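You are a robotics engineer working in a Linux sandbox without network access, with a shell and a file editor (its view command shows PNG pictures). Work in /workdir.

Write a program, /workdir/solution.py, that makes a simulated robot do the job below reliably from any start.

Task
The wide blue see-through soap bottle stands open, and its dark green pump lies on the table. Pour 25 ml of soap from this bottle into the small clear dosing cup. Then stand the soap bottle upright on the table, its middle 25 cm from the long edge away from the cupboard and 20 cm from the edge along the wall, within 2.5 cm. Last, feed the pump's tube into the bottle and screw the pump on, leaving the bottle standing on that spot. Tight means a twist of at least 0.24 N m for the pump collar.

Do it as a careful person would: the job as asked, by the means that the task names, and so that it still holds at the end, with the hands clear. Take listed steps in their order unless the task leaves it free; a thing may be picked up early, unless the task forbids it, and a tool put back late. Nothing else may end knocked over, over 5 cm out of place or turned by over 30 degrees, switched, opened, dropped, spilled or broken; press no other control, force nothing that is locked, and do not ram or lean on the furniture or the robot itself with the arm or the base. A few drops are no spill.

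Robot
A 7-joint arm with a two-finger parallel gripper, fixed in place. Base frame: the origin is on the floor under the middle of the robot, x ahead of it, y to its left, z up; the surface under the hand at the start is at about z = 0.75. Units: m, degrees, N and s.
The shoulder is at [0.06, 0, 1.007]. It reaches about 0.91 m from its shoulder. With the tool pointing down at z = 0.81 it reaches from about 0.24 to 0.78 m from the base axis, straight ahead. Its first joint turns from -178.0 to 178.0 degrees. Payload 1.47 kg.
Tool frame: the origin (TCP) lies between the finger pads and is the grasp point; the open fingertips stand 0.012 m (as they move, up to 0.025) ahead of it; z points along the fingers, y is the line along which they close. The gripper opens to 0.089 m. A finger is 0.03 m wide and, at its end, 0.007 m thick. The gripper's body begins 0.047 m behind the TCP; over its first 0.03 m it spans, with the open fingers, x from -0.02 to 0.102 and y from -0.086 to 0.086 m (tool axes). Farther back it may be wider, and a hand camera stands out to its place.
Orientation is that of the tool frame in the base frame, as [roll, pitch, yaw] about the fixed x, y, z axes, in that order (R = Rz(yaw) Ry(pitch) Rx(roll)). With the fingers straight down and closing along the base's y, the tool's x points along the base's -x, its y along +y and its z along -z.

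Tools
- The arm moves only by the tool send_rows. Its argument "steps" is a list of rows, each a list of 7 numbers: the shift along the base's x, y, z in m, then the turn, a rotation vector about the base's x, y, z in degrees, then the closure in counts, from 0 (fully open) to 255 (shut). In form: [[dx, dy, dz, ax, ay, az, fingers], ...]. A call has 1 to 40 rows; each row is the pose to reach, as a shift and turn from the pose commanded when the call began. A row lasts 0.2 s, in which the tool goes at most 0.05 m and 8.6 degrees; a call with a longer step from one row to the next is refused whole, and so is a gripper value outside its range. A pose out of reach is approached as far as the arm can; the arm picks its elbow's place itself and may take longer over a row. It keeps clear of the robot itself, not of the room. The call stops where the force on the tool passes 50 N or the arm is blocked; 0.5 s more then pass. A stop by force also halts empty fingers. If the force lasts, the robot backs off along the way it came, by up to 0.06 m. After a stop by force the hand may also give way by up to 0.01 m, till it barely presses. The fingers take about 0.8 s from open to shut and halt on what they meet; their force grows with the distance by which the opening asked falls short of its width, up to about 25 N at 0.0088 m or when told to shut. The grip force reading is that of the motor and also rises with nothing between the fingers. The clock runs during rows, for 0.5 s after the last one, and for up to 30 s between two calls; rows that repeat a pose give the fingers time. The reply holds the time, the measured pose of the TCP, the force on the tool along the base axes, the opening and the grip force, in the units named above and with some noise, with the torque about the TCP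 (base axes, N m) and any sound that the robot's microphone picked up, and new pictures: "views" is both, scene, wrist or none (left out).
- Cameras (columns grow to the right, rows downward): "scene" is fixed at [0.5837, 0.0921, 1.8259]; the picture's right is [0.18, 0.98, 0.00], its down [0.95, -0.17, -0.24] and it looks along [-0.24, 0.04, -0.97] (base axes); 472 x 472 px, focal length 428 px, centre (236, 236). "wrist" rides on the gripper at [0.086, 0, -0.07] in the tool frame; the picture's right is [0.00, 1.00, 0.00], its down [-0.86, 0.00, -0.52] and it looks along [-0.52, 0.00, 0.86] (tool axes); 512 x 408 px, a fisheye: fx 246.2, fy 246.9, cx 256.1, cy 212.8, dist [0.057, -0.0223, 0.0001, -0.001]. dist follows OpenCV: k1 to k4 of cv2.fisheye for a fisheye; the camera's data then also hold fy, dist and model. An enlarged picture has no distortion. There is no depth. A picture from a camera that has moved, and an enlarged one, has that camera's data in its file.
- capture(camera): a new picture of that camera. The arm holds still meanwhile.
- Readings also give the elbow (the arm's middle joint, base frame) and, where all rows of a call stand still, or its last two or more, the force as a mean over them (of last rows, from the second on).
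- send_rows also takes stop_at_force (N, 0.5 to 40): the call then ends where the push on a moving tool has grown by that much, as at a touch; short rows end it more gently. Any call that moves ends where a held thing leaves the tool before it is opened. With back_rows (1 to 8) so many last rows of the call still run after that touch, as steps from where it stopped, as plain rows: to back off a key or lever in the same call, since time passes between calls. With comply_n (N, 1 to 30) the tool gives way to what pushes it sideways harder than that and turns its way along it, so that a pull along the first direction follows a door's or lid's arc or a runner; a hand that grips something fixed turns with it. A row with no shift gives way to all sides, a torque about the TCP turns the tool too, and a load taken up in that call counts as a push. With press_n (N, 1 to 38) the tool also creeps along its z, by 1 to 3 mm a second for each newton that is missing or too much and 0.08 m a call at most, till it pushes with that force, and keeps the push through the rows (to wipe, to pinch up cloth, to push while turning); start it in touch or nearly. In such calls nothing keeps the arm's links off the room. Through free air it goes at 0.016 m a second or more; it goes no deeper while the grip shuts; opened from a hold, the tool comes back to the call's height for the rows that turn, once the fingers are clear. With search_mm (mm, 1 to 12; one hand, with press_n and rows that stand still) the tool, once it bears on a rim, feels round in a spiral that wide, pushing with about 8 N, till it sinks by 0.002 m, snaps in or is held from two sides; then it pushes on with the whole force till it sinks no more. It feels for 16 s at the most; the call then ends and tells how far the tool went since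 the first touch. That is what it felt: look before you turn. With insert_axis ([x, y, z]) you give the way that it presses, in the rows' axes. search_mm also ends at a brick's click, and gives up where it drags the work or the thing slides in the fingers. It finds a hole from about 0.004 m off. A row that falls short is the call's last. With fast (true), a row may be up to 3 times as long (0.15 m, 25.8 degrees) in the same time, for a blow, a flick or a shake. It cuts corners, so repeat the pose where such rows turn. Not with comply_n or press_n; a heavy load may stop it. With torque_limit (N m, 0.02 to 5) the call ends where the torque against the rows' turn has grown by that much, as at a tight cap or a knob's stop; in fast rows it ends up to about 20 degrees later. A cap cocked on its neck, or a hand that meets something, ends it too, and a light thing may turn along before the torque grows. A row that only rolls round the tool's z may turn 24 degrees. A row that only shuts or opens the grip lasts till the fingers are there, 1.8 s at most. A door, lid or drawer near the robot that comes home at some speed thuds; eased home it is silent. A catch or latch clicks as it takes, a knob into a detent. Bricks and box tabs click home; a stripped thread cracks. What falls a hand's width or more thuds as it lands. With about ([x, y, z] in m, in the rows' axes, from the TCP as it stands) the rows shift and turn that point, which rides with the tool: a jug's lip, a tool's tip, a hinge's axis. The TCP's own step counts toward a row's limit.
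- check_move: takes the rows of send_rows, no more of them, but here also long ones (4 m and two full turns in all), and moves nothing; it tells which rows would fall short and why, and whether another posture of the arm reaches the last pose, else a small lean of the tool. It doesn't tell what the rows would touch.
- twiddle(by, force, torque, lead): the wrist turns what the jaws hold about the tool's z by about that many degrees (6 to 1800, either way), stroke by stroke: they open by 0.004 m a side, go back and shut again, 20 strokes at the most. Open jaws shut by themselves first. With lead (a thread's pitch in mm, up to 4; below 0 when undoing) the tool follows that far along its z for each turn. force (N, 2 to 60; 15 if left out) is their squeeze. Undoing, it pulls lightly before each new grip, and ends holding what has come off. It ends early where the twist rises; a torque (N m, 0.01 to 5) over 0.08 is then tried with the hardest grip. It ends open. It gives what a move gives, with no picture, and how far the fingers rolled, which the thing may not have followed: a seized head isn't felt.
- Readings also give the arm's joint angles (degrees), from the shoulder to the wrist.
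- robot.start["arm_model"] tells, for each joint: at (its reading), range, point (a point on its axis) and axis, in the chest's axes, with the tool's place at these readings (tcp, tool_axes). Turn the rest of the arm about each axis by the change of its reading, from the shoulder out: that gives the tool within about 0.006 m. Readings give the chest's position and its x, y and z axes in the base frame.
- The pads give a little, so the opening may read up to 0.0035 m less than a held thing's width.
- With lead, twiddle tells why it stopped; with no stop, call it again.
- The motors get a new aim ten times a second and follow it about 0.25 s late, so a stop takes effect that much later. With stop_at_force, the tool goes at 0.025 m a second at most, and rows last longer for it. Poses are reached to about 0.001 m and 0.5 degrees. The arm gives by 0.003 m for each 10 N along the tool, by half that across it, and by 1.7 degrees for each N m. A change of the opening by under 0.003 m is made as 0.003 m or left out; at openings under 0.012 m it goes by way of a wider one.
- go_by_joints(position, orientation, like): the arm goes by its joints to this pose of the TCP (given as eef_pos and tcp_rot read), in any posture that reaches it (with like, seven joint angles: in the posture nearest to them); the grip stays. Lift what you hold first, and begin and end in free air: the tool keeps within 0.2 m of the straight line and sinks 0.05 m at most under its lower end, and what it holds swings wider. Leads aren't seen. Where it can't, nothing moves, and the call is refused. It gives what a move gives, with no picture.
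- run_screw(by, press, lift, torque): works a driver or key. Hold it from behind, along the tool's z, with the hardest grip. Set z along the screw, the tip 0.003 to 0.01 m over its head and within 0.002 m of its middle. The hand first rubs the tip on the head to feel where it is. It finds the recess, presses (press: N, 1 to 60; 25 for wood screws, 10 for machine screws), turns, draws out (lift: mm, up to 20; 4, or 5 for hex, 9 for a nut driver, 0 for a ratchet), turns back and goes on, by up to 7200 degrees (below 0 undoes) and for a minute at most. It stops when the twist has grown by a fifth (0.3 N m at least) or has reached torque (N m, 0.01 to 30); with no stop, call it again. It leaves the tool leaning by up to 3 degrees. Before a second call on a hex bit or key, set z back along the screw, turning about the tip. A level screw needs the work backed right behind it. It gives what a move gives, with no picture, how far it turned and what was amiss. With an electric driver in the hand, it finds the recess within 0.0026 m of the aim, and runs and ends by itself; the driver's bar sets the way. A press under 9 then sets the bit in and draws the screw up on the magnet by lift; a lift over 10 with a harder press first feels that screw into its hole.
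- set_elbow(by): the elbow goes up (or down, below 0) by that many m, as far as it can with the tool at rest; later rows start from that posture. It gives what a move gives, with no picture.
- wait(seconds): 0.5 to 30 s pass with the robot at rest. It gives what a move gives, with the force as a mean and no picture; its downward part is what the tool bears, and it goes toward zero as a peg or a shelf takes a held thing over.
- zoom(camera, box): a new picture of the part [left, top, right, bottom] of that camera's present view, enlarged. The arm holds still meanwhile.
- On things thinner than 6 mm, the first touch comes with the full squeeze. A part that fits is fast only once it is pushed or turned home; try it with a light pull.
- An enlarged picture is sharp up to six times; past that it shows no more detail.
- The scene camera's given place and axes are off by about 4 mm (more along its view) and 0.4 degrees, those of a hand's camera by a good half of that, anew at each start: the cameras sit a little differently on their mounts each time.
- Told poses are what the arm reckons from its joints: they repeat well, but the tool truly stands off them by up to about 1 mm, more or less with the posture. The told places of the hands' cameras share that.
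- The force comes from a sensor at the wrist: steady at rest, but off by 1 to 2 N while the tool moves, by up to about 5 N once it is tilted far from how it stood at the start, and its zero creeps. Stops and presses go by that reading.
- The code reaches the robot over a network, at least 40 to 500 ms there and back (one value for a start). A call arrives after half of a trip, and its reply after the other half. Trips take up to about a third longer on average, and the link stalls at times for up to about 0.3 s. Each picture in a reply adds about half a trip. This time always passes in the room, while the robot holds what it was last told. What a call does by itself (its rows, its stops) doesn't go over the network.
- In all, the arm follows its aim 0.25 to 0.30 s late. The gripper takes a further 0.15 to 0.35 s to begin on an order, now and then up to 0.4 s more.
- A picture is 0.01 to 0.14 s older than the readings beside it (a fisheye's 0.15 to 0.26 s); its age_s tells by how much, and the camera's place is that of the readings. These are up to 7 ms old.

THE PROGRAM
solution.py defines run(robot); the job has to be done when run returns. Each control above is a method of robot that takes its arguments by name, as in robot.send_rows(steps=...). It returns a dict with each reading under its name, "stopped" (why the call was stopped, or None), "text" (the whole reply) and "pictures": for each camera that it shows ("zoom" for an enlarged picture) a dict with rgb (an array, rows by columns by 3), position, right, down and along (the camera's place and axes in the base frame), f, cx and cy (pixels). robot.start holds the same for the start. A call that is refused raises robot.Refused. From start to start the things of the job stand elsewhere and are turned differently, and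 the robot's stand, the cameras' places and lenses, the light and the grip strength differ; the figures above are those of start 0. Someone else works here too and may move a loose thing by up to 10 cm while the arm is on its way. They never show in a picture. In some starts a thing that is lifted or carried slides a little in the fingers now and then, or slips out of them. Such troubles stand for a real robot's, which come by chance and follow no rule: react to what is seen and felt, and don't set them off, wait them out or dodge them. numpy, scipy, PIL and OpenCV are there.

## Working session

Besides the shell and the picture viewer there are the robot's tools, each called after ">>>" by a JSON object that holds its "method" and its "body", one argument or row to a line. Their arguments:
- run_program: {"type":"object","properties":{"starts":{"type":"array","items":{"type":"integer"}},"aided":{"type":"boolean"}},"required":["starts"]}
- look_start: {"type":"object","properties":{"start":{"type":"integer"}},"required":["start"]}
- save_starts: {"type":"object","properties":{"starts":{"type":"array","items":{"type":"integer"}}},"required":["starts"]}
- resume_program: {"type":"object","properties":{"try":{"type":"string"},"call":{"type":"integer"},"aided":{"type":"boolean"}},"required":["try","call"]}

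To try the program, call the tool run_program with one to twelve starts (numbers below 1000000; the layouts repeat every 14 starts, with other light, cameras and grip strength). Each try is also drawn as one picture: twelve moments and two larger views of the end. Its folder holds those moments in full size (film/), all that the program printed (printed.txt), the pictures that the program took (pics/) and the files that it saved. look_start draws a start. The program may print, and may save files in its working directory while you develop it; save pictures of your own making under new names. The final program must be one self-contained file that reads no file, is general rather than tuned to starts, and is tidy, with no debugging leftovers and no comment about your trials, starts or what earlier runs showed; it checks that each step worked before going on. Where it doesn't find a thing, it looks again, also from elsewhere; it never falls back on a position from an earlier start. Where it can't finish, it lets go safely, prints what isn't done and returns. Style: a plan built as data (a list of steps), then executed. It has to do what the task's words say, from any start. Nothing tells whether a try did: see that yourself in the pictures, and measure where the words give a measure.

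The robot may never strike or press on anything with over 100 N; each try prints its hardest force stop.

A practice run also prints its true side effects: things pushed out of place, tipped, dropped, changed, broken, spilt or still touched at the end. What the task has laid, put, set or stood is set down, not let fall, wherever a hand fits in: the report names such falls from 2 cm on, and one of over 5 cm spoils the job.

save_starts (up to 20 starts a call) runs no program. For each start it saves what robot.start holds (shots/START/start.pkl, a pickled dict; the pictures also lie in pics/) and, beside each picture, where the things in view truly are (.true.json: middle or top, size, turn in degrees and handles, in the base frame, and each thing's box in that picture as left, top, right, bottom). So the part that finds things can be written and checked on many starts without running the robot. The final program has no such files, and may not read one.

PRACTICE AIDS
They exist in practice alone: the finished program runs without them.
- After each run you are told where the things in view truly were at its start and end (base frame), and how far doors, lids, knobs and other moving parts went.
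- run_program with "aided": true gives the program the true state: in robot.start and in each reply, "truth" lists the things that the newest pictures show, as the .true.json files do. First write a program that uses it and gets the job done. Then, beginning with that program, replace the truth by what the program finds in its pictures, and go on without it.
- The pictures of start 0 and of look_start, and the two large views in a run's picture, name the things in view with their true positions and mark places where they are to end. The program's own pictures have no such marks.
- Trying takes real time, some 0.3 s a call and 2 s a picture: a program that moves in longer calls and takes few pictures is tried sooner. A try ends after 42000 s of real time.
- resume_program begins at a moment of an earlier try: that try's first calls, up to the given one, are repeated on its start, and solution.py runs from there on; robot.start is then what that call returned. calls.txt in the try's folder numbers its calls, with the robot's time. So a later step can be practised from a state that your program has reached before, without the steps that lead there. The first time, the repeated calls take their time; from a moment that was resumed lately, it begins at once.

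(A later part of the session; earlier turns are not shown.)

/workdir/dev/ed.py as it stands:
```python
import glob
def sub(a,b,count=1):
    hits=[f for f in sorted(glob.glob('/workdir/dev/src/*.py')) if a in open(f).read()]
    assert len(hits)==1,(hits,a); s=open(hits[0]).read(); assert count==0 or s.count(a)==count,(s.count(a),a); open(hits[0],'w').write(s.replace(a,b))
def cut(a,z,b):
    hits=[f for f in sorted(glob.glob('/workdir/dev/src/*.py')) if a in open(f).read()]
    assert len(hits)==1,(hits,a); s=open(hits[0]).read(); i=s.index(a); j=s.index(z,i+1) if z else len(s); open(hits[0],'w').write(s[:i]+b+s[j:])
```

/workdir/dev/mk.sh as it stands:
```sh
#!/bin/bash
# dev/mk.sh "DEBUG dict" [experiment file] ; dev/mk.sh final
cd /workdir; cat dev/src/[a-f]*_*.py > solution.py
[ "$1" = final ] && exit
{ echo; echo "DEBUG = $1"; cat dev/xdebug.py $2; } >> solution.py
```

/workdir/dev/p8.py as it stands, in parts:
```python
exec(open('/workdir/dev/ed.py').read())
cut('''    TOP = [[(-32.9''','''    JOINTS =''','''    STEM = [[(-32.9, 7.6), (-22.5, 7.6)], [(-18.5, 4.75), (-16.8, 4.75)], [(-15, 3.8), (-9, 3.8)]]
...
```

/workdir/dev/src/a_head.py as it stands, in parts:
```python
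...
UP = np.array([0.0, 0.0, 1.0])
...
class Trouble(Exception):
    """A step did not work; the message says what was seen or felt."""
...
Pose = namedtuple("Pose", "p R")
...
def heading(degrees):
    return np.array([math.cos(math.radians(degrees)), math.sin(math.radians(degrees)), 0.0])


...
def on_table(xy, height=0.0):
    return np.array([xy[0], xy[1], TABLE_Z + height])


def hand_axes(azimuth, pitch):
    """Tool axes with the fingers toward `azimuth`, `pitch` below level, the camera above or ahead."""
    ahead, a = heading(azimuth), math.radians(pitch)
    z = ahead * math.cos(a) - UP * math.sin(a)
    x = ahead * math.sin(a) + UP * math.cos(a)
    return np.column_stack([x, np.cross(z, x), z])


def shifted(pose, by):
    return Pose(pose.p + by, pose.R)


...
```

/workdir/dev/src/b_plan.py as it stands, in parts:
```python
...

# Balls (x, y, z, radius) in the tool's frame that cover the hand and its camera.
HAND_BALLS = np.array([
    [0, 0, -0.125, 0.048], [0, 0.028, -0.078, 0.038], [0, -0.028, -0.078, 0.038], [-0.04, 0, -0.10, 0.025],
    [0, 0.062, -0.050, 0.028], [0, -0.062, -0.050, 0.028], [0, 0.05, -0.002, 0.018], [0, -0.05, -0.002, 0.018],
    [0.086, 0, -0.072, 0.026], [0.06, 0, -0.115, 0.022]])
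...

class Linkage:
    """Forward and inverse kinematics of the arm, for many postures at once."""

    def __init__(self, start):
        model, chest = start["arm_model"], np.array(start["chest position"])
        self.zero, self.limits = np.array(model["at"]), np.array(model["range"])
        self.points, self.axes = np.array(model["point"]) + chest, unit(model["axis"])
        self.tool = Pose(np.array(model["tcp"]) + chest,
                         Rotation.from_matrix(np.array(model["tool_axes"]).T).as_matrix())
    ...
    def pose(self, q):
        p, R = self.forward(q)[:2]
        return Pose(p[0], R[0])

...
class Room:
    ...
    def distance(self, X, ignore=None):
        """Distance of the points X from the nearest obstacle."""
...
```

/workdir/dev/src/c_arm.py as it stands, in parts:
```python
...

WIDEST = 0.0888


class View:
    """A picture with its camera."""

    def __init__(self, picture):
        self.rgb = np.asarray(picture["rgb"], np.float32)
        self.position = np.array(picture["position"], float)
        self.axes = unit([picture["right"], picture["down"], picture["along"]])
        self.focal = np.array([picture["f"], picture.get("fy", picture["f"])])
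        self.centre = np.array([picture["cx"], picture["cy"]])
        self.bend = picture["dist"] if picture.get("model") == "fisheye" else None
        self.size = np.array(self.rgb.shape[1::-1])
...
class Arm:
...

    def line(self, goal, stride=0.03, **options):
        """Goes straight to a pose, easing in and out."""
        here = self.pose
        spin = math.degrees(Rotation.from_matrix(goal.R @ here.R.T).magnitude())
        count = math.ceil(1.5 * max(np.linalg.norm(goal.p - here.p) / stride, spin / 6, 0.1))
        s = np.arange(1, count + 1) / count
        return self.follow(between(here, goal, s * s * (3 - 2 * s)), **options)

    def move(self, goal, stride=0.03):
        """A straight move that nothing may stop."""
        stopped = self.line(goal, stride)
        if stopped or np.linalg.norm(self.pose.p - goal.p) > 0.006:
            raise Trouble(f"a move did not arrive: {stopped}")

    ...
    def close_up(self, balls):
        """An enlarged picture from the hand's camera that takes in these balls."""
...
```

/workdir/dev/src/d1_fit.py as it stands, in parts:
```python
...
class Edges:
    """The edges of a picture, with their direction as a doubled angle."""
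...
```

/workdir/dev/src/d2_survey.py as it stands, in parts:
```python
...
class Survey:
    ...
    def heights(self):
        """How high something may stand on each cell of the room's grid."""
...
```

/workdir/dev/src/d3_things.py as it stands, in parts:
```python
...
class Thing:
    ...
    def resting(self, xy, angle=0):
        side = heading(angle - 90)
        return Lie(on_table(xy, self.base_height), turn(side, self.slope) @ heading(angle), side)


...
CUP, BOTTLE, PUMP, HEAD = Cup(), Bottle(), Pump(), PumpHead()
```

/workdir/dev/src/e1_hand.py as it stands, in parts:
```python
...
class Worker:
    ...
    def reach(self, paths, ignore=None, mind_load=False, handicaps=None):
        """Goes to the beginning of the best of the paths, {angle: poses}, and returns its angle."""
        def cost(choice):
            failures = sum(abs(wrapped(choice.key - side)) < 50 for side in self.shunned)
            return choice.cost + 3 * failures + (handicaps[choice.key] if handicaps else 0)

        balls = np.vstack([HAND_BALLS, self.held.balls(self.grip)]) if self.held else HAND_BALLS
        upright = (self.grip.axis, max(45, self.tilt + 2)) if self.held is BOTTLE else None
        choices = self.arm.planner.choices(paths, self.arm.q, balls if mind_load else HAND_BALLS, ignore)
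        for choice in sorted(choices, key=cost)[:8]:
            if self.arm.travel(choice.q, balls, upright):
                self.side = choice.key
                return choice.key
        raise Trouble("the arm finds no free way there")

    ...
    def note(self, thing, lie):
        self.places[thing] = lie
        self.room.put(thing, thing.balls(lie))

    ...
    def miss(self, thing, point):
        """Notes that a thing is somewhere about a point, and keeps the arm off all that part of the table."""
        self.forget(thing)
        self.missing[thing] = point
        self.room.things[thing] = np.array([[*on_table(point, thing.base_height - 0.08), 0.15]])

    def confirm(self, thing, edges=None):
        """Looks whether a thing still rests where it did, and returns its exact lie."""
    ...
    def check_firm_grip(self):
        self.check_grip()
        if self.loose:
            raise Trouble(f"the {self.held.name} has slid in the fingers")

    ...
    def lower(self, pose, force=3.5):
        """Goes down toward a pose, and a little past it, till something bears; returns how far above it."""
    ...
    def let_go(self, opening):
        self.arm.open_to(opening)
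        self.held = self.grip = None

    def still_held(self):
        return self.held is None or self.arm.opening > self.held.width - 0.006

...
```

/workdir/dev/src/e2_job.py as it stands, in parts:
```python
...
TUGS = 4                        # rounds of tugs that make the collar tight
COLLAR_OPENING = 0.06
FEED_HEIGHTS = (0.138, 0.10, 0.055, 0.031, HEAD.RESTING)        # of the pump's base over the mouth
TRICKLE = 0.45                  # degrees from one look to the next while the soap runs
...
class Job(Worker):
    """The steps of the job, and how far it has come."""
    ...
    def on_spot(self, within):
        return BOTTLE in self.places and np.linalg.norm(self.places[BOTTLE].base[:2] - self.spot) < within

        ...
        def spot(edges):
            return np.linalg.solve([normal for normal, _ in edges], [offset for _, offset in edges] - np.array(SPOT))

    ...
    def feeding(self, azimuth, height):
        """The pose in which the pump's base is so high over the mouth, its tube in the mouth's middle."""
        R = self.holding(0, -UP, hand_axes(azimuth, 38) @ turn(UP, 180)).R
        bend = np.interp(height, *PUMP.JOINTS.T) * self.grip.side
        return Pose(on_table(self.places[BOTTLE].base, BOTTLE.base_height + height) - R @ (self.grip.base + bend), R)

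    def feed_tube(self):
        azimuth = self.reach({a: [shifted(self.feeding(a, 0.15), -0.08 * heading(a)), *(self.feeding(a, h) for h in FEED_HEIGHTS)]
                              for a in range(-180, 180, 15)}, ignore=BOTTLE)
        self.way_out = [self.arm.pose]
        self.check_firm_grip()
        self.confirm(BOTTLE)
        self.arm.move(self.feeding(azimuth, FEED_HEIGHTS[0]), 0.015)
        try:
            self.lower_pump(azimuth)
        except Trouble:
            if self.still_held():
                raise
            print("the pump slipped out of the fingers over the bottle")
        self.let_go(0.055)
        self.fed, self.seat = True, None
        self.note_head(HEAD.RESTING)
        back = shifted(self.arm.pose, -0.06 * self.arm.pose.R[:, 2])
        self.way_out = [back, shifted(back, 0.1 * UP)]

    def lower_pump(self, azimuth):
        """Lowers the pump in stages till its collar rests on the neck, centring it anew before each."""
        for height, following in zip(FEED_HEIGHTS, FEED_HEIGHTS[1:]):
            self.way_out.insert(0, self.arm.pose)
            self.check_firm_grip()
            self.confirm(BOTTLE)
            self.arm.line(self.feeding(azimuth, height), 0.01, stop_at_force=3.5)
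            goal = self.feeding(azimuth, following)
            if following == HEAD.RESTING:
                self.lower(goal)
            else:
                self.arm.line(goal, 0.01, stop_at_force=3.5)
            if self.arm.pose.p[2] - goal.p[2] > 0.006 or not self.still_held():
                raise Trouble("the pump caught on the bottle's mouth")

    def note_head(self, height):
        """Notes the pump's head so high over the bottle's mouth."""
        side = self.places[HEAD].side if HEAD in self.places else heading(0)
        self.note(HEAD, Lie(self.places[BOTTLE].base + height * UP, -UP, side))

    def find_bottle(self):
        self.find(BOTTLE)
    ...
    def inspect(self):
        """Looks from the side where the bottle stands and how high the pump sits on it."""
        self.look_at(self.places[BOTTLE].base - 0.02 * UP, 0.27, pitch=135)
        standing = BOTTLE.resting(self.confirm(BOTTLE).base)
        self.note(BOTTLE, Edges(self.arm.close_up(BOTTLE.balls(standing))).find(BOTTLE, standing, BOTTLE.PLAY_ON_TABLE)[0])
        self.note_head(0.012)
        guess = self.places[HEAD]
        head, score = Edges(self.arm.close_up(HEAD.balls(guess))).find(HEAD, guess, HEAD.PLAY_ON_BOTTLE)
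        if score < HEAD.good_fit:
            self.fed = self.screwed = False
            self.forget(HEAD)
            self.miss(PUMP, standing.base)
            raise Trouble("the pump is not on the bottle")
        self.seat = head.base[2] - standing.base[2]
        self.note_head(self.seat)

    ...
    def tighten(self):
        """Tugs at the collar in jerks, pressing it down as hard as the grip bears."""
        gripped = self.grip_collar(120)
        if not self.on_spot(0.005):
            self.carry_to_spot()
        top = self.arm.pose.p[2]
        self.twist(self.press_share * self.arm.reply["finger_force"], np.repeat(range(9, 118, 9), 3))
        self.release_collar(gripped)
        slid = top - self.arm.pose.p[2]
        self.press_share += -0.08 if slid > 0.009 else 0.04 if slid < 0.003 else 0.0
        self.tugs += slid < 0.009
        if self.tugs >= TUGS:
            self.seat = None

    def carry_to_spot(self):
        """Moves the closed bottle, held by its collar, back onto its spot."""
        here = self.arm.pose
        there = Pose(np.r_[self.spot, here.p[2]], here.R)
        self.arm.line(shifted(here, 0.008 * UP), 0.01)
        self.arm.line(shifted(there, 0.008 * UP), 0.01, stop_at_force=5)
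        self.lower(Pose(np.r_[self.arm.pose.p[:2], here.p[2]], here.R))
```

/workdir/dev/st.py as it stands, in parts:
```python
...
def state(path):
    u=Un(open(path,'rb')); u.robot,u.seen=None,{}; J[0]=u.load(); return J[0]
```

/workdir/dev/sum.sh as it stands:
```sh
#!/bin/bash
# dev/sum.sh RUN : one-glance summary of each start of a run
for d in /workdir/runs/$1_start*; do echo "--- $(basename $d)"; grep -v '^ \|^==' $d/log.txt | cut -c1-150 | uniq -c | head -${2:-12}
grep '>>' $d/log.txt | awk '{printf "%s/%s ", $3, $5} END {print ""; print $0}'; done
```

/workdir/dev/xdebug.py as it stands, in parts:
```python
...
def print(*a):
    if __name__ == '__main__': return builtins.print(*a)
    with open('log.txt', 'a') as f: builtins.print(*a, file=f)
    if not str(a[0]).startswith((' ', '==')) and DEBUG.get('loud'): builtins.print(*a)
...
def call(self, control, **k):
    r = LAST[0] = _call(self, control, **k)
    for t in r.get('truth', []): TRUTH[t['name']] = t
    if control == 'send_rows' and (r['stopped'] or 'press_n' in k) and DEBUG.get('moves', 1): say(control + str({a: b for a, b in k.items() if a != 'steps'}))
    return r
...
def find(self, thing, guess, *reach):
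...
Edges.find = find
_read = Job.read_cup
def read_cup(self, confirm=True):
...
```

```bash
cd /workdir; cat dev/st.py dev/v26.py dev/lib.py | head -90; ls runs/039_start0/*.pkl
```

```text
exec(open('/workdir/dev/lib.py').read())
DEBUG={}
exec(open('/workdir/dev/xdebug.py').read())
def state(path):
    u=Un(open(path,'rb')); u.robot,u.seen=None,{}; J[0]=u.load(); return J[0]
exec(open('/workdir/dev/lib.py').read())
def kept(run):
    out=[]
    for f in sorted(glob.glob(f'/workdir/runs/{run}/keep_*.pkl')):
        d=pickle.load(open(f,'rb')); v=object.__new__(View); v.__dict__.update(d['view']); v.rgb=v.rgb.astype(np.float32); d['view']=v; d['pose']=Pose(*d['pose']); d['guess']=Lie(*d['guess']); out.append(d)
    return out
def true_pump(d):
    s,c,h=d['truth']['pump swivel'],d['truth']['pump collar'],d['truth']['soap pump']
    ax=-unit(s['axis']); base=np.array(s['pivot']); return Lie(base,ax,unit(np.cross(ax,np.cross(d['guess'].side,ax))))
def th(g): return math.degrees(math.atan2(g.axis[0],g.axis[2]))
if __name__=='__main__' and len(sys.argv)>1:
  for n in (2,3,4,6,7):
    for d in kept(f'025_start{n}'):
        if d.get('held') or d.get('tag','').startswith('whole'):
            t=in_tool(true_pump(d),d['pose']); g=in_tool(Lie(*d['found']) if 'found' in d else d['guess'],d['pose'])
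            print(n,d.get('tag','lift'),'true',(t.base*1000).round(1),round(th(t),1),round(t.axis[1]*57,1),'| est',(g.base*1000).round(1),round(th(g),1),round(g.axis[1]*57,1),g.side.round(1),(d['cam']*1000).round(1))
import sys,glob,pickle,os,time
src=''.join(open(f).read() for f in sorted(glob.glob('/workdir/dev/src/[a-f]*_*.py')))
exec(compile(src,'SRC','exec'))
np.set_printoptions(precision=4, suppress=True, linewidth=170)
def logs():
    out={}
    for f in glob.glob('/workdir/runs/01[34]_start*/log.pkl'):
        out[int(f.split('start')[1].split('/')[0])]=f
    return dict(sorted(out.items()))
def load(n): return pickle.load(open(logs()[n],'rb'))
def tr(e,name):
    for t in e['truth']:
        if t['name']==name: return t
def anytr(L,name):
    for e in L:
        t=tr(e,name)
        if t: return t
def tag(L,t): return [e for e in L if e['tag']==t]
def sheet(ims,cols,h=None,name='/workdir/dev/t.png'):
    L=[]
    for im in ims:
        im=np.clip(np.nan_to_num(im),0,255).astype(np.uint8)
        if im.ndim==2: im=np.dstack([im]*3)
        if h: im=cv2.resize(im,(int(im.shape[1]*h/im.shape[0]),h),interpolation=cv2.INTER_AREA)
        L.append(im)
    rows=[]
    for i in range(0,len(L),cols):
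        H=max(x.shape[0] for x in L[i:i+cols])
        rows.append(np.hstack([cv2.copyMakeBorder(x,0,H-x.shape[0],0,2,0) for x in L[i:i+cols]]))
    W=max(r.shape[1] for r in rows)
    cv2.imwrite(name,np.vstack([cv2.copyMakeBorder(r,0,2,0,W-r.shape[1],0) for r in rows])[...,::-1])
def label(im,s):
    im=np.ascontiguousarray(np.clip(np.nan_to_num(im),0,255).astype(np.uint8))
    if im.ndim==2: im=np.dstack([im]*3)
    cv2.putText(im,str(s),(3,16),0,0.55,(255,255,0),1); return im
def pic(path):
    import json
    d=json.load(open(path[:-4]+'.json')); d['rgb']=cv2.imread(path)[...,::-1].copy(); return d
def draw(view,out,scale=1,im=None,col=(255,0,0)):
    if im is None: im=cv2.resize(np.clip(view.rgb,0,255).astype(np.uint8),None,fx=scale,fy=scale,interpolation=cv2.INTER_CUBIC)
    P,_,ok=out
    for u,v in (view.pixels(P[0][ok[0]])+0.5)*scale-0.5:
        if abs(u)<5000 and abs(v)<5000: cv2.circle(im,(int(round(u*4)),int(round(v*4))),5,col,-1,cv2.LINE_AA,2)
    return im
runs/039_start0/state_275.7.pkl
runs/039_start0/state_344.3.pkl
runs/039_start0/state_400.1.pkl
runs/039_start0/state_413.6.pkl
runs/039_start0/state_564.1.pkl
runs/039_start0/state_619.0.pkl
runs/039_start0/state_669.2.pkl
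```

```bash
cd /workdir; cat > dev/v40.py <<'EOF'
exec(open('/workdir/dev/st.py').read())
job=state('/workdir/runs/039_start0/state_669.2.pkl'); room=job.room; b=job.places[BOTTLE].base
print(b, room.wall)
i,j=np.rint((b[:2]-room.LOW[:2])/0.01).astype(int); print((room.heights[i-2:i+14,j-6:j+12]*100).round().astype(int))
at=on_table(b,0.148); w=[]
for a in range(0,360,30):
    X=at+HAND_BALLS[:,:3]@hand_axes(a,90).T; w.append(room.distance(X,HEAD)-HAND_BALLS[:,3])
print((np.min(w,0)*1000).round())
EOF
python3 dev/v40.py; grep -v "^      fit" runs/039_start0/log.txt | sed -n '/== pick up the pump/,$p' | cut -c1-170 | head -40
```

```text
[0.4801 0.4515 0.8837] (array([0.0393, 0.9992]), np.float64(0.6616351781711444))
[[ 0  0  0  0  0  0  0  0  0  0  0  0  0  0  0  0  0  0]
 [ 0  0  0  0  0  0  0  0  0  0  0  0  0  0  0  0  0  0]
 [ 0  0  0  0  0  0  0  0  0  0  0  0  0  0  0  0  0  0]
 [ 0  0  0  0  0  0  0  0  0  0  0  0  0  0  0  0  0  0]
 [ 0  0  0  0  0  0  0  0  0  0  0  0  0  0  0  0  0  0]
 [ 0  0  0  0  0  0  0  0  0  0  0  0  0  0  0  0  0  0]
 [ 0  0  0  0  0  0  0  0  0  0  0  0  0  0  0  0  0  0]
 [ 0  0  0  0  0  0  0  0  0  0  0  0  0  0  0  0  0  0]
 [ 0  0  0  0  0  0  0  0  0 15 15 13  0  0  0  0  0  0]
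 [ 0  0  0  0  0  0  0  0  0 15 15 15 15  0  0  0  0  0]
 [ 0  0  0  0  0  0  0  0  0 15 15 15 15 15  0  0  0  0]
 [ 0  0  0  0  0  0  0  0  0  0  0 15 14 15 13  0  0  0]
 [ 0  0  0  0  0  0  0  0  0  0  0  0  0  0  0  0  0  0]
 [ 0  0  0  0  0  0  0  0  0 15  0  0  2  1  0  0  0  0]
 [ 0  0  0  0  0  0  0  0  0  0  9  7  4  4  2  0  4  3]
 [ 0  0  0  0  0  0  0  0 15 15 14 12  9  1  2  0  0  4]]
[85. 42. 42. 72. 16. 16. -5. -5. 39. 86.]
== pick up the pump t 148.4
   send_rows{} t 171.8 p [0.6534, 0.2295, 0.8496] rot [179.8, -44.7, 88.3] F [0.7, 0.1, 0.2] T [-0.03, 0.07, 0.07] w 0.0 20.1 stopped in row 7: the held thing left the to
pick up the pump: a move did not arrive: stopped in row 7: the held thing left the tool; the commanded pose is now the measured one
the pump slipped out of the fingers
== find the pump t 176.0
== pick up the pump t 186.0
== feed the tube into the bottle t 212.1
   send_rows{'stop_at_force': 3.5} t 262.4 p [0.4672, 0.4547, 0.8998] rot [179.5, 51.8, 179.3] F [1.0, 0.6, 0.7] T [-0.03, 0.06, -0.03] w 0.0272 24.7 stopped in row 4: th
   send_rows{'stop_at_force': 3.5} t 263.9 p [0.467, 0.455, 0.8998] rot [179.8, 51.8, 179.8] F [0.9, 0.6, 0.8] T [-0.04, 0.08, -0.06] w 0.0272 25.1 stopped in row 2: the 
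feed the tube into the bottle: the pump caught on the bottle's mouth
   saved 275.7
== feed the tube into the bottle t 275.7
   send_rows{'stop_at_force': 3.5} t 330.8 p [0.4712, 0.4338, 0.8996] rot [180.0, 51.7, -119.6] F [1.2, 1.2, 0.8] T [-0.06, 0.08, 0.05] w 0.0272 24.8 stopped in row 4: th
   send_rows{'stop_at_force': 3.5} t 332.4 p [0.4717, 0.4347, 0.899] rot [179.8, 51.5, -120.2] F [1.1, 1.0, 0.9] T [-0.03, 0.06, 0.02] w 0.0272 24.7 stopped in row 3: the
feed the tube into the bottle: the pump caught on the bottle's mouth
   saved 344.3
== feed the tube into the bottle t 344.3
   send_rows{'stop_at_force': 3.5} t 386.6 p [0.471, 0.4349, 0.8992] rot [179.1, 55.5, -120.7] F [1.2, 1.3, 1.1] T [-0.05, 0.06, 0.03] w 0.0272 25.6 stopped in row 4: the
   send_rows{'stop_at_force': 3.5} t 388.1 p [0.4714, 0.4348, 0.8993] rot [179.4, 55.0, -120.5] F [1.0, 1.6, 1.5] T [-0.04, 0.07, 0.04] w 0.0272 24.5 stopped in row 3: th
feed the tube into the bottle: the pump caught on the bottle's mouth
   saved 400.1
== feed the tube into the bottle t 400.1
feed the tube into the bottle: a move did not arrive: the held thing left the tool; the commanded pose is now the measured one
the pump slipped out of the fingers
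   saved 413.6
== find the pump t 413.6
== pick up the pump t 423.7
== set down what has slid in the fingers t 451.0
   send_rows{'stop_at_force': 3.5} t 469.1 p [0.6528, 0.2296, 0.7788] rot [179.8, 4.2, 88.3] F [0.0, -0.1, 0.1] T [0.02, 0.03, -0.01] w 0.0272 25.1 stopped in row 8: the 
== pick up the pump t 476.3
== feed the tube into the bottle t 498.4
   send_rows{'stop_at_force': 3.5} t 551.1 p [0.4634, 0.4551, 0.9031] rot [179.0, 47.7, 164.1] F [0.9, -0.3, 0.6] T [-0.03, -0.01, -0.03] w 0.0272 25.0 stopped in row 4: 
   send_rows{'stop_at_force': 3.5} t 552.6 p [0.4631, 0.4553, 0.9032] rot [179.5, 47.5, 164.8] F [1.3, -0.1, 0.8] T [-0.04, 0.01, -0.06] w 0.0272 24.6 stopped in row 2: t
feed the tube into the bottle: the pump caught on the bottle's mouth
   saved 564.1
== feed the tube into the bottle t 564.1
   send_rows{'stop_at_force': 3.5} t 605.8 p [0.4637, 0.4554, 0.9031] rot [179.1, 50.1, 164.1] F [0.3, 0.3, 0.4] T [-0.06, 0.01, -0.08] w 0.0272 25.3 stopped in row 3: th
   send_rows{'stop_at_force': 3.5} t 607.3 p [0.4635, 0.4554, 0.9031] rot [179.2, 50.1, 164.1] F [1.0, 0.4, 0.5] T [-0.03, -0.01, -0.05] w 0.0272 24.2 stopped in row 3: t
feed the tube into the bottle: the pump caught on the bottle's mouth
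   saved 619.0
```

```bash
cd /workdir; for s in 4 1; do sed -n '/== tighten/,$p' runs/039_start$s/log.txt | grep -v "press_n': 1}\|fit " | cut -c1-190; done; grep "torque_limit" runs/039_start[1345]/log.txt | grep stopped | cut -c1-200
```

```text
== tighten the collar on the spot t 509.2
   send_rows{'press_n': 21.684} t 534.3 p [0.4875, 0.3553, 0.8986] rot [-180.0, -0.8, 4.5] F [-4.33, -4.53, 19.18] T [-0.15, 0.11, -0.01] w 0.0273 28.1 
   send_rows{'press_n': 21.684} t 543.2 p [0.4889, 0.3575, 0.8939] rot [-179.9, 1.1, -112.1] F [0.05, 0.04, 20.75] T [0.17, 0.02, 0.15] w 0.0275 27.9 
   >> seat 2.4 rel -20 pivot 0.89 off [ 1. -4.] tilt 0 0 share 0.78 tugs 1
== tighten the collar on the spot t 550.6
   send_rows{'press_n': 22.152} t 571.1 p [0.4864, 0.354, 0.8977] rot [179.6, -0.8, 71.0] F [-3.33, -4.2, 19.26] T [0.02, 0.18, 0.04] w 0.0273 27.6 
   send_rows{'press_n': 22.152} t 579.9 p [0.4874, 0.3554, 0.8886] rot [-178.7, -0.6, -45.8] F [-0.29, -1.84, 21.09] T [-0.13, 0.05, 0.18] w 0.0281 28.0 
   >> seat 2.4 rel -21 pivot 0.89 off [ -4. -10.] tilt 0 0 share 0.70 tugs 1
== tighten the collar on the spot t 587.2
   send_rows{'stop_at_force': 3.5} t 611.6 p [0.4844, 0.3565, 0.898] rot [-179.7, 0.2, 147.6] F [-0.4, -0.6, -2.2] T [0.1, -0.05, 0.01] w 0.0273 28.2 stopped in row 3: the force on the tool 
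   send_rows{'press_n': 19.740000000000002} t 615.0 p [0.4858, 0.358, 0.8979] rot [-180.0, 0.3, 147.5] F [-3.49, -3.63, 15.19] T [-0.12, 0.25, 0.01] w 0.0273 28.0 
   send_rows{'press_n': 19.740000000000002} t 623.8 p [0.4878, 0.359, 0.8965] rot [-179.7, -1.3, 30.5] F [0.73, -0.22, 16.75] T [-0.05, -0.03, 0.14] w 0.0275 27.6 
   >> seat 2.4 rel -21 pivot 0.89 off [-1. -1.] tilt 0 0 share 0.74 tugs 2
== tighten the collar on the spot t 631.5
   send_rows{'press_n': 20.572000000000003} t 647.4 p [0.4848, 0.3571, 0.8983] rot [-179.7, -0.7, 33.8] F [-3.88, -3.66, 18.29] T [-0.06, 0.07, 0.01] w 0.0273 27.8 
   send_rows{'press_n': 20.572000000000003} t 656.2 p [0.487, 0.3579, 0.8944] rot [-178.9, 0.8, -82.8] F [-0.01, -1.04, 20.41] T [-0.02, 0.09, 0.16] w 0.0275 28.0 
   >> seat 2.4 rel -21 pivot 0.89 off [-3. -2.] tilt 0 0 share 0.74 tugs 3
== tighten the collar on the spot t 663.4
   send_rows{'press_n': 20.498} t 684.3 p [0.4823, 0.3549, 0.8981] rot [179.7, -0.2, 102.1] F [-3.08, -3.9, 18.19] T [-0.08, 0.25, 0.01] w 0.0273 27.5 
   send_rows{'press_n': 20.498} t 693.2 p [0.4845, 0.3572, 0.8942] rot [-178.9, -1.0, -14.5] F [0.33, -1.35, 20.98] T [-0.01, 0.0, 0.18] w 0.0275 27.6 
   >> seat None rel -21 pivot 0.89 off [-4. -3.] tilt 0 0 share 0.74 tugs 4
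== see how the pump sits t 700.1
   >> seat 3.4 rel -21 pivot 0.89 off [-4. -3.] tilt 0 0 share 0.74 tugs 4
Done, with 25.0 ml in the cup.
== tighten the collar on the spot t 269.5
   send_rows{'stop_at_force': 3.5} t 289.5 p [0.4872, 0.3582, 0.9081] rot [180.0, 0.2, 122.4] F [-0.3, -0.4, 0.8] T [-0.1, 0.04, 0.01] w 0.0272 28.2 stopped in row 2: the force on the tool c
   send_rows{'press_n': 21.996} t 292.5 p [0.4883, 0.3592, 0.9077] rot [179.5, 0.0, 122.4] F [-3.6, -2.84, 17.81] T [-0.22, 0.23, -0.01] w 0.0272 28.1 
   send_rows{'press_n': 21.996} t 300.9 p [0.4933, 0.3587, 0.9068] rot [179.4, -1.3, 5.5] F [3.51, -1.51, 20.17] T [-0.86, -0.21, 0.15] w 0.0272 27.8 
   >> seat 1.1 rel 58 pivot 0.89 off [ 2. -1.] tilt 0 0 share 0.82 tugs 1
== tighten the collar on the spot t 306.8
   send_rows{'press_n': 22.632} t 319.2 p [0.4906, 0.3603, 0.898] rot [-179.6, -0.6, 5.4] F [-3.4, -3.08, 19.77] T [-0.21, 0.21, 0.01] w 0.0272 27.9 
   send_rows{'press_n': 22.632} t 327.6 p [0.4923, 0.3618, 0.8959] rot [-179.4, 1.3, -111.1] F [0.18, 0.09, 21.9] T [-0.04, 0.14, 0.17] w 0.0276 27.3 
   >> seat 1.1 rel 54 pivot 0.89 off [ 2. -1.] tilt 0 0 share 0.86 tugs 2
== tighten the collar on the spot t 333.5
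   send_rows{'press_n': 24.166000000000004} t 349.8 p [0.4905, 0.3595, 0.8982] rot [179.7, -0.9, 70.3] F [-4.85, -2.82, 20.98] T [-0.2, 0.36, 0.02] w 0.0272 27.6 
   send_rows{'press_n': 24.166000000000004} t 358.2 p [0.4942, 0.3613, 0.896] rot [-178.6, -0.1, -46.7] F [1.22, 1.27, 23.88] T [-0.12, -0.08, 0.2] w 0.0276 28.0 
   >> seat 1.1 rel 53 pivot 0.89 off [-0. -3.] tilt 0 0 share 0.90 tugs 3
== tighten the collar on the spot t 364.0
   send_rows{'press_n': 25.380000000000003} t 380.3 p [0.4905, 0.3582, 0.8979] rot [179.6, 0.0, 136.4] F [-4.38, -4.05, 21.85] T [-0.3, 0.33, 0.02] w 0.0272 27.8 
   send_rows{'press_n': 25.380000000000003} t 388.7 p [0.4934, 0.361, 0.8953] rot [-179.3, -1.7, 19.6] F [0.13, 0.56, 24.41] T [-0.2, -0.19, 0.2] w 0.0276 27.8 
   >> seat None rel 53 pivot 0.89 off [ 2. -3.] tilt 0 0 share 0.90 tugs 4
== see how the pump sits t 394.5
   >> seat 1.0 rel 53 pivot 0.89 off [ 2. -3.] tilt 0 0 share 0.90 tugs 4
Done, with 25.0 ml in the cup.
runs/039_start1/log.txt:   send_rows{'press_n': 18, 'torque_limit': 0.09} t 259.4 p [0.493, 0.3571, 0.8965] rot [-179.3, -0.2, -58.6] F [-0.3, -0.2, 0.9] T [-0.08, 0.0, 0.01] w 0.0272 27.8 stopped in 
runs/039_start3/log.txt:   send_rows{'press_n': 18, 'torque_limit': 0.09} t 345.6 p [0.5399, 0.4112, 0.8972] rot [179.5, 0.1, 146.4] F [0.6, -0.1, 0.2] T [0.04, -0.02, -0.01] w 0.0272 28.2 stopped in 
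runs/039_start4/log.txt:   send_rows{'press_n': 18, 'torque_limit': 0.09} t 496.0 p [0.4853, 0.353, 0.8964] rot [-179.7, -1.1, 2.8] F [-0.3, -1.1, -0.2] T [0.19, -0.04, 0.0] w 0.0273 28.1 stopped in r
runs/039_start5/log.txt:   send_rows{'press_n': 18, 'torque_limit': 0.09} t 388.1 p [0.4851, 0.4119, 0.8967] rot [-179.1, -0.8, -17.0] F [0.0, -1.5, -0.2] T [0.12, 0.01, 0.01] w 0.0272 27.9 stopped in
```

```bash
cd /workdir; cat > /tmp/e.py <<'EOF'
exec(open('/workdir/dev/ed.py').read())
cut('''# Balls (x, y, z, radius) in the tool's frame''','''class Linkage''','''WIDEST = 0.0888
MAST = np.array([-0.11, 0.168])      # the post on the robot's stand
MAST_RADIUS = 0.03


def hand_balls(opening):
    """Balls (x, y, z, radius) in the tool's frame that cover the hand and its camera."""
    pairs = [(0.028, -0.078, 0.038), (0.062, -0.050, 0.028), (opening / 2 + 0.006, -0.002, 0.018)]
    return np.array([[0, 0, -0.125, 0.048], [-0.04, 0, -0.10, 0.025], [0.086, 0, -0.072, 0.026], [0.06, 0, -0.115, 0.022],
                     *([0, side * y, z, radius] for y, z, radius in pairs for side in (-1, 1))])


''')
sub('''WIDEST = 0.0888


class View''','''class View''')
sub('''        balls = np.vstack([HAND_BALLS, self.held.balls(self.grip)]) if self.held else HAND_BALLS
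''','''        hand = hand_balls(self.held.opening if self.held else self.arm.opening)
        balls = np.vstack([hand, self.held.balls(self.grip)]) if self.held else hand
''')
sub('''balls if mind_load else HAND_BALLS''','''balls if mind_load else hand''')
sub('''    def line(self, goal''','''    def nudge(self, shifts):
        """Shifts the commanded pose, a row for each shift."""
        self.call("send_rows", steps=[[*shift.tolist(), 0, 0, 0, self.closure] for shift in shifts])

    def line(self, goal''')
cut('''    def feed_tube(self):''','''    def note_head''','''    def feed_tube(self):
        azimuth = self.reach({a: [shifted(self.feeding(a, 0.15), -0.08 * heading(a)), *(self.feeding(a, h) for h in FEED_HEIGHTS)]
                              for a in range(-180, 180, 15)}, ignore=BOTTLE)
        self.way_out = [self.arm.pose]
        for _ in range(2):
            self.check_firm_grip()
            self.locate_bottle()
            self.arm.move(self.feeding(azimuth, FEED_HEIGHTS[0]), 0.015)
        try:
            self.lower_pump(azimuth)
        except Trouble:
            if self.still_held():
                raise
            print("the pump slipped out of the fingers over the bottle")
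        self.let_go(PUMP.opening)
        self.fed, self.seat = True, None
        self.note_head(HEAD.RESTING)
        back = shifted(self.arm.pose, -0.06 * self.arm.pose.R[:, 2])
        self.way_out = [back, shifted(back, 0.1 * UP)]

    def lower_pump(self, azimuth):
        """Lowers the tube into the bottle in stages, and then the collar onto the neck."""
        for height in FEED_HEIGHTS[1:-1]:
            self.way_out.insert(0, self.arm.pose)
            self.check_firm_grip()
            goal = self.feeding(azimuth, height)
            self.arm.line(goal, 0.01, stop_at_force=3.5)
            if self.arm.pose.p[2] > goal.p[2] + 0.006:
                raise Trouble("the tube caught on the bottle's mouth")
        self.way_out.insert(0, self.arm.pose)
        goal = self.feeding(azimuth, HEAD.RESTING)
        if self.lower(goal) > 0.007:
            self.feel_for_neck()
            if self.lower(Pose(np.r_[self.arm.pose.p[:2], goal.p[2]], goal.R)) > 0.007:
                raise Trouble("the collar does not go over the bottle's neck")

    def feel_for_neck(self):
        """Taps the collar on the neck's rim, in a widening spiral, till it sinks."""
        rim, lift = self.arm.pose.p[2], 0.005 * UP
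        self.arm.nudge([-lift / 2])
        for step in np.diff([0.0006 * math.sqrt(i) * heading(137.5 * i) for i in range(30)], axis=0):
            if self.arm.pose.p[2] < rim - 0.0014:
                return
            self.arm.nudge([lift, lift + step, lift + step, step, step])

    def locate_bottle(self):
        """Confirms the bottle's place, and makes it exact by knowing that it stands on the table."""
        edges = Edges(self.arm.close_up(BOTTLE.balls(self.places[BOTTLE])))
        standing = BOTTLE.resting(self.confirm(BOTTLE, edges).base)
        self.note(BOTTLE, edges.find(BOTTLE, standing, BOTTLE.PLAY_ON_TABLE)[0])
        return self.places[BOTTLE].base

''')
sub('''        standing = BOTTLE.resting(self.confirm(BOTTLE).base)
        self.note(BOTTLE, Edges(self.arm.close_up(BOTTLE.balls(standing))).find(BOTTLE, standing, BOTTLE.PLAY_ON_TABLE)[0])
''','''        mouth = self.locate_bottle()
''')
sub("self.miss(PUMP, standing.base)","self.miss(PUMP, mouth)")
sub("head.base[2] - standing.base[2]","head.base[2] - mouth[2]")
sub("COLLAR_OPENING = 0.06\n","")
sub("COLLAR_OPENING","PUMP.opening",0)
cut('''    def carry_to_spot''',None,'''    def shift_to_spot(self):
        """Moves the closed bottle by its collar, just clear of the table, back onto its spot."""
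        here = self.arm.pose
        there = Pose(np.r_[self.spot, here.p[2]], here.R)
        self.arm.line(shifted(here, 0.003 * UP))
        self.arm.line(shifted(there, 0.003 * UP), 0.01, stop_at_force=5)
        self.arm.line(shifted(self.arm.pose, -0.003 * UP))
''')
sub("self.carry_to_spot()","self.shift_to_spot()")
sub("not self.on_spot(0.005)","not self.on_spot(0.007)")
EOF
python3 /tmp/e.py
python3 - <<'EOF'
s=open('/workdir/dev/xdebug.py').read()
s=s.replace("_read = Job.read_cup","""_feel = Job.feel_for_neck
def feel(self):
    t, p = self.arm.reply['t'], self.arm.pose.p; _feel(self); print(f"tapped {(self.arm.reply['t'] - t) / 1.7:.0f} moved {((self.arm.pose.p - p) * 1000).round(1)} az {self.side} F {self.arm.reply['force']}")
Job.feel_for_neck = feel
_read = Job.read_cup""")
open('/workdir/dev/xdebug.py','w').write(s)
EOF
dev/mk.sh "dict(dry=1, save=['feed', 'pick up the pump'], keep=['soap bottle'])"; python3 -c "import solution"
```

```text
(no output)
```

>>> {"method": "run_program", "body": {
  "starts": [6,7,8,10,11,12,13],
  "aided": true
}}

```text
start 6: the program ran to its end; ended at 459 s after 254 calls; force stops 0; side effects: none; picture: runs/042_start6/film.png
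truly, at the start (base frame, m): soap pump bottle middle [0.41, 0.057, 0.817], turned 158.0 degrees; dosing cup middle [0.506, 0.082, 0.774], turned 87.0 degrees; table top top [0.75, -0.025, 0.75], turned 0.0 degrees
truly, at the end (base frame, m): soap pump bottle middle [0.528, 0.411, 0.817], turned 136.0 degrees; dosing cup middle [0.506, 0.082, 0.774], turned 87.0 degrees; table top top [0.75, -0.025, 0.75], turned 0.0 degrees; soap pump middle [0.528, 0.416, 0.913], slid to -0.0 (shut 0.0, open 0.011); pump swivel middle [0.528, 0.411, 0.893], turned to -0.0 degrees (shut 0.0, open 360.0); pump collar middle [0.528, 0.411, 0.825], turned 83.0 degrees; blue spray button middle [0.811, 0.267, 0.874], slid to -0.0 (shut 0.0, open 0.005); spray top middle [0.811, 0.267, 0.811], turned 20.0 degrees; tall spray bottle middle [0.811, 0.267, 0.803], turned 20.0 degrees
truly, parts that move: white spray button slides from 0 (shut) to 5 (open) mm: -0 at the start, -0 to -0 on the way, -0 at the end; blue spray button slides from 0 (shut) to 5 (open) mm: -0 at the start, -0 to -0 on the way, -0 at the end; soap pump slides from 0 (shut) to 11 (open) mm: -0 at the start, -0 to -0 on the way, -0 at the end; pump swivel turns from 0 (shut) to 360 (open) degrees: -0 at the start, -0 to -0 on the way, -0 at the end

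start 7: the program ran to its end; ended at 445 s after 230 calls; force stops 0; side effects: none; picture: runs/042_start7/film.png
truly, at the start (base frame, m): soap pump bottle middle [0.615, 0.453, 0.817], turned 126.0 degrees; dosing cup middle [0.469, 0.05, 0.774], turned -58.0 degrees; table top top [0.7, 0.025, 0.75], turned 0.0 degrees
truly, at the end (base frame, m): soap pump bottle middle [0.487, 0.454, 0.817], turned 31.0 degrees; table top top [0.7, 0.025, 0.75], turned 0.0 degrees; soap pump middle [0.491, 0.453, 0.913], slid to -0.0 (shut 0.0, open 0.011); pump swivel middle [0.487, 0.454, 0.893], turned to -0.0 degrees (shut 0.0, open 360.0); pump collar middle [0.487, 0.454, 0.825], turned -15.0 degrees; white spray button middle [0.699, 0.582, 0.859], slid to -0.0 (shut 0.0, open 0.005); spray hood middle [0.699, 0.582, 0.856], turned -25.0 degrees; spray top middle [0.699, 0.582, 0.803], turned -25.0 degrees; blue spray button middle [0.761, 0.572, 0.874], slid to -0.0 (shut 0.0, open 0.005); spray top middle [0.761, 0.572, 0.811], turned 20.0 degrees; slim spray bottle middle [0.699, 0.582, 0.795], turned -25.0 degrees; tall spray bottle middle [0.761, 0.572, 0.803], turned 20.0 degrees
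truly, parts that move: white spray button slides from 0 (shut) to 5 (open) mm: -0 at the start, -0 to -0 on the way, -0 at the end; blue spray button slides from 0 (shut) to 5 (open) mm: -0 at the start, -0 to -0 on the way, -0 at the end; soap pump slides from 0 (shut) to 11 (open) mm: -0 at the start, -0 to -0 on the way, -0 at the end; pump swivel turns from 0 (shut) to 360 (open) degrees: -0 at the start, -0 to -0 on the way, -0 at the end

start 8: the program ran to its end; ended at 487 s after 214 calls; force stops 0; side effects: none; picture: runs/042_start8/film.png
truly, at the start (base frame, m): soap pump bottle middle [0.31, 0.141, 0.817], turned -148.0 degrees; dosing cup middle [0.268, 0.007, 0.774], turned -152.0 degrees; table top top [0.7, -0.025, 0.75], turned 0.0 degrees; jar lid middle [0.59, -0.2, 0.779], turned 0.0 degrees; soap pump middle [0.656, 0.151, 0.76], slid to -0.0 (shut 0.0, open 0.011); pump collar middle [0.654, 0.239, 0.771], turned 0.0 degrees
truly, at the end (base frame, m): soap pump bottle middle [0.481, 0.399, 0.817], turned 76.0 degrees; soap pump middle [0.485, 0.4, 0.913], slid to -0.0 (shut 0.0, open 0.011); pump swivel middle [0.481, 0.399, 0.893], turned to 0.1 degrees (shut 0.0, open 360.0); pump collar middle [0.481, 0.399, 0.825], turned 4.0 degrees; white spray button middle [0.699, 0.482, 0.859], slid to -0.0 (shut 0.0, open 0.005); spray hood middle [0.699, 0.482, 0.856], turned -25.0 degrees; spray top middle [0.699, 0.482, 0.803], turned -25.0 degrees; blue spray button middle [0.761, 0.472, 0.874], slid to -0.0 (shut 0.0, open 0.005); spray top middle [0.761, 0.472, 0.811], turned 20.0 degrees; slim spray bottle middle [0.699, 0.482, 0.795], turned -25.0 degrees; tall spray bottle middle [0.761, 0.472,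 0.803], turned 20.0 degrees
truly, parts that move: soap pump slides from 0 (shut) to 11 (open) mm: -0 at the start, -0 to -0 on the way, -0 at the end; white spray button slides from 0 (shut) to 5 (open) mm: -0 at the start, -0 to -0 on the way, -0 at the end; blue spray button slides from 0 (shut) to 5 (open) mm: -0 at the start, -0 to -0 on the way, -0 at the end; pump swivel turns from 0 (shut) to 360 (open) degrees: -0 at the start, -0 to 0.1 on the way, 0.1 at the end

start 10: the program ran to its end; ended at 472 s after 226 calls; force stops 0; side effects: none; picture: runs/042_start10/film.png
truly, at the start (base frame, m): soap pump bottle middle [0.319, 0.225, 0.817], turned 84.0 degrees; dosing cup middle [0.395, 0.117, 0.774], turned -160.0 degrees; table top top [0.7, -0.025, 0.75], turned 0.0 degrees; soap pump middle [0.656, 0.151, 0.76], slid to -0.0 (shut 0.0, open 0.011); pump swivel middle [0.653, 0.172, 0.763], turned to -0.0 degrees (shut 0.0, open 360.0); pump collar middle [0.654, 0.239, 0.771], turned 0.0 degrees
truly, at the end (base frame, m): soap pump bottle middle [0.484, 0.41, 0.817], turned 17.0 degrees; dosing cup middle [0.395, 0.117, 0.774], turned -160.0 degrees; table top top [0.7, -0.025, 0.75], turned 0.0 degrees; soap pump middle [0.488, 0.411, 0.913], slid to -0.0 (shut 0.0, open 0.011); pump swivel middle [0.484, 0.41, 0.893], turned to 0.0 degrees (shut 0.0, open 360.0); pump collar middle [0.484, 0.41, 0.825], turned 10.0 degrees; white spray button middle [0.782, 0.446, 0.859], slid to -0.0 (shut 0.0, open 0.005); spray hood middle [0.782, 0.446, 0.856], turned -25.0 degrees; spray top middle [0.782, 0.446, 0.803], turned -25.0 degrees; slim spray bottle middle [0.782, 0.446, 0.795], turned -25.0 degrees
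truly, parts that move: soap pump slides from 0 (shut) to 11 (open) mm: -0 at the start, -0 to -0 on the way, -0 at the end; pump swivel turns from 0 (shut) to 360 (open) degrees: -0 at the start, -0 to -0 on the way, 0 at the end; white spray button slides from 0 (shut) to 5 (open) mm: -0 at the start, -0 to -0 on the way, -0 at the end; blue spray button slides from 0 (shut) to 5 (open) mm: -0 at the start, -0 to -0 on the way, -0 at the end

start 11: the program ran to its end; ended at 424 s after 232 calls; force stops 0; side effects: none; picture: runs/042_start11/film.png
truly, at the start (base frame, m): soap pump bottle middle [0.471, 0.085, 0.817], turned 4.0 degrees; dosing cup middle [0.288, -0.186, 0.774], turned -100.0 degrees; table top top [0.7, -0.025, 0.75], turned 0.0 degrees
truly, at the end (base frame, m): soap pump bottle middle [0.49, 0.402, 0.817], turned -81.0 degrees; dosing cup middle [0.288, -0.186, 0.774], turned -100.0 degrees; table top top [0.7, -0.025, 0.75], turned 0.0 degrees; soap pump middle [0.489, 0.398, 0.913], slid to -0.0 (shut 0.0, open 0.011); pump swivel middle [0.49, 0.402, 0.893], turned to -0.0 degrees (shut 0.0, open 360.0); pump collar middle [0.49, 0.402, 0.825], turned -111.0 degrees; white spray button middle [0.699, 0.318, 0.859], slid to -0.0 (shut 0.0, open 0.005); spray hood middle [0.699, 0.318, 0.856], turned -25.0 degrees; spray top middle [0.699, 0.318, 0.803], turned -25.0 degrees; blue spray button middle [0.761, 0.308, 0.874], slid to -0.0 (shut 0.0, open 0.005); slim spray bottle middle [0.699, 0.318, 0.795], turned -25.0 degrees; spray top middle [0.761, 0.308, 0.811], turned 20.0 degrees; tall spray bottle middle [0.761, 0.308, 0.803], turned 20.0 degrees
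truly, parts that move: soap pump slides from 0 (shut) to 11 (open) mm: -0 at the start, -0 to -0 on the way, -0 at the end; pump swivel turns from 0 (shut) to 360 (open) degrees: -0 at the start, -0 to -0 on the way, -0 at the end; white spray button slides from 0 (shut) to 5 (open) mm: -0 at the start, -0 to -0 on the way, -0 at the end; blue spray button slides from 0 (shut) to 5 (open) mm: -0 at the start, -0 to -0 on the way, -0 at the end; kitchen scale tare button slides from 0 (shut) to 2 (open) mm: -0 at the start, -0 to -0 on the way, -0 at the end

start 12: the program ran to its end; ended at 483 s after 219 calls; force stops 0; side effects: none; picture: runs/042_start12/film.png
truly, at the start (base frame, m): soap pump bottle middle [0.393, 0.07, 0.817], turned 81.0 degrees; dosing cup middle [0.678, -0.079, 0.774], turned -80.0 degrees; table top top [0.7, -0.025, 0.75], turned 0.0 degrees; jar lid middle [0.59, -0.2, 0.779], turned 0.0 degrees; bottle cap middle [0.6, -0.33, 0.831], turned -85.0 degrees; travel jar middle [0.59, -0.2, 0.766], turned 0.0 degrees; medium travel bottle middle [0.6, -0.33, 0.793], turned -85.0 degrees; bottle cap middle [0.69, -0.335, 0.831], turned -95.0 degrees; medium travel bottle middle [0.69, -0.335, 0.793], turned -95.0 degrees; sponge middle [0.72, -0.2, 0.766]
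truly, at the end (base frame, m): soap pump bottle middle [0.483, 0.405, 0.817], turned -111.0 degrees; dosing cup middle [0.678, -0.079, 0.774], turned -80.0 degrees; table top top [0.7, -0.025, 0.75], turned 0.0 degrees; soap pump middle [0.486, 0.408, 0.913], slid to -0.0 (shut 0.0, open 0.011); pump swivel middle [0.483, 0.405, 0.893], turned to 0.0 degrees (shut 0.0, open 360.0); pump collar middle [0.483, 0.405, 0.825], turned 34.0 degrees; white spray button middle [0.699, 0.343, 0.859], slid to -0.0 (shut 0.0, open 0.005); spray hood middle [0.699, 0.343, 0.856], turned -25.0 degrees; spray top middle [0.699, 0.343, 0.803], turned -25.0 degrees; slim spray bottle middle [0.699, 0.343, 0.795], turned -25.0 degrees; tall spray bottle middle [0.761, 0.333, 0.803], turned 20.0 degrees
truly, parts that move: soap pump slides from 0 (shut) to 11 (open) mm: -0 at the start, -0 to -0 on the way, -0 at the end; pump swivel turns from 0 (shut) to 360 (open) degrees: -0 at the start, -0 to -0 on the way, 0 at the end; white spray button slides from 0 (shut) to 5 (open) mm: -0 at the start, -0 to -0 on the way, -0 at the end; blue spray button slides from 0 (shut) to 5 (open) mm: -0 at the start, -0 to -0 on the way, -0 at the end; kitchen scale tare button slides from 0 (shut) to 2 (open) mm: -0 at the start, -0 to -0 on the way, -0 at the end

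start 13: the program ran to its end; ended at 464 s after 209 calls; force stops 0; side effects: none; picture: runs/042_start13/film.png
truly, at the start (base frame, m): soap pump bottle middle [0.276, 0.19, 0.817], turned 125.0 degrees; dosing cup middle [0.519, 0.0, 0.774], turned 113.0 degrees; table top top [0.7, 0.025, 0.75], turned 0.0 degrees; soap pump middle [0.656, 0.201, 0.76], slid to -0.0 (shut 0.0, open 0.011); pump collar middle [0.654, 0.289, 0.771], turned 0.0 degrees
truly, at the end (base frame, m): soap pump bottle middle [0.491, 0.455, 0.817], turned 9.0 degrees; dosing cup middle [0.519, 0.0, 0.774], turned 113.0 degrees; soap pump middle [0.495, 0.456, 0.913], slid to -0.0 (shut 0.0, open 0.011); pump swivel middle [0.491, 0.455, 0.893], turned to -0.0 degrees (shut 0.0, open 360.0); pump collar middle [0.491, 0.455, 0.825], turned 18.0 degrees; white spray button middle [0.699, 0.367, 0.859], slid to -0.0 (shut 0.0, open 0.005); spray hood middle [0.699, 0.367, 0.856], turned -25.0 degrees; spray top middle [0.699, 0.367, 0.803], turned -25.0 degrees; blue spray button middle [0.761, 0.357, 0.874], slid to -0.0 (shut 0.0, open 0.005); slim spray bottle middle [0.699, 0.367, 0.795], turned -25.0 degrees; spray top middle [0.761, 0.357, 0.811], turned 20.0 degrees; tall spray bottle middle [0.761, 0.357, 0.803], turned 20.0 degrees
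truly, parts that move: soap pump slides from 0 (shut) to 11 (open) mm: -0 at the start, -0 to -0 on the way, -0 at the end; white spray button slides from 0 (shut) to 5 (open) mm: -0 at the start, -0 to -0 on the way, -0 at the end; blue spray button slides from 0 (shut) to 5 (open) mm: -0 at the start, -0 to -0 on the way, -0 at the end; kitchen scale tare button slides from 0 (shut) to 2 (open) mm: -0 at the start, -0 to -0 on the way, -0 at the end; pump swivel turns from 0 (shut) to 360 (open) degrees: -0 at the start, -0 to -0 on the way, -0 at the end
```

```bash
cd /workdir; dev/sum.sh 042 14
```

```text
--- 042_start10
      1 Done, with 25.0 ml in the cup.
7.0/83 7.0/-65 7.0/-209 7.0/3 None/1 2.4/1 2.4/-5 2.4/-6 2.4/-7 None/-7 2.3/-7 
   >> seat 2.3 rel -7 pivot 0.89 off [-2.  4.] tilt 0 0 share 0.90 tugs 4
--- 042_start11
      1 feed the tube into the bottle: the tube caught on the bottle's mouth
      1 Done, with 25.0 ml in the cup.
6.8/52 6.8/-97 6.8/-243 None/-14 0.7/-14 0.7/-27 0.7/-28 0.7/-30 None/-30 2.5/-30 
   >> seat 2.5 rel -30 pivot 0.89 off [ 4. -3.] tilt 0 0 share 0.90 tugs 4
--- 042_start12
      1 Done, with 25.0 ml in the cup.
6.4/-138 6.4/72 6.4/-74 None/-210 1.7/-210 1.7/-215 1.7/-215 1.7/-216 None/-215 1.5/-215 
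   >> seat 1.5 rel -215 pivot 0.89 off [-2. -1.] tilt 0 0 share 0.78 tugs 4
--- 042_start13
      1 Done, with 25.0 ml in the cup.
6.5/85 6.5/-64 6.5/-209 None/16 2.6/16 2.6/10 2.6/9 2.6/9 None/9 1.9/9 
   >> seat 1.9 rel 9 pivot 0.89 off [ 4. -0.] tilt 0 0 share 0.78 tugs 4
--- 042_start6
      1 Done, with 25.0 ml in the cup.
1.4/25 1.4/-128 1.4/84 None/-46 5.6/-46 5.6/-43 None/-44 1.0/-44 1.0/-53 1.0/-53 1.0/-53 None/-53 3.6/-53 
   >> seat 3.6 rel -53 pivot 0.89 off [-4.  5.] tilt 0 0 share 0.86 tugs 4
--- 042_start7
      1 tapped 5 moved [-1.1 -0.1 -2.7] az 105 F [-0.5, -0.8, 0.2]
      1 Done, with 25.0 ml in the cup.
6.5/46 6.5/-102 6.5/-248 6.5/-33 None/-41 2.7/-41 2.7/-45 2.7/-46 2.7/-46 None/-46 2.4/-46 
   >> seat 2.4 rel -46 pivot 0.89 off [ 1. -1.] tilt 0 0 share 0.86 tugs 4
--- 042_start8
      1 Done, with 25.0 ml in the cup.
6.4/2 6.4/-147 6.4/65 None/-66 0.4/-66 0.4/-70 0.4/-70 0.4/-72 None/-72 0.3/-72 
   >> seat 0.3 rel -72 pivot 0.89 off [-3. -6.] tilt 0 0 share 0.94 tugs 4
```

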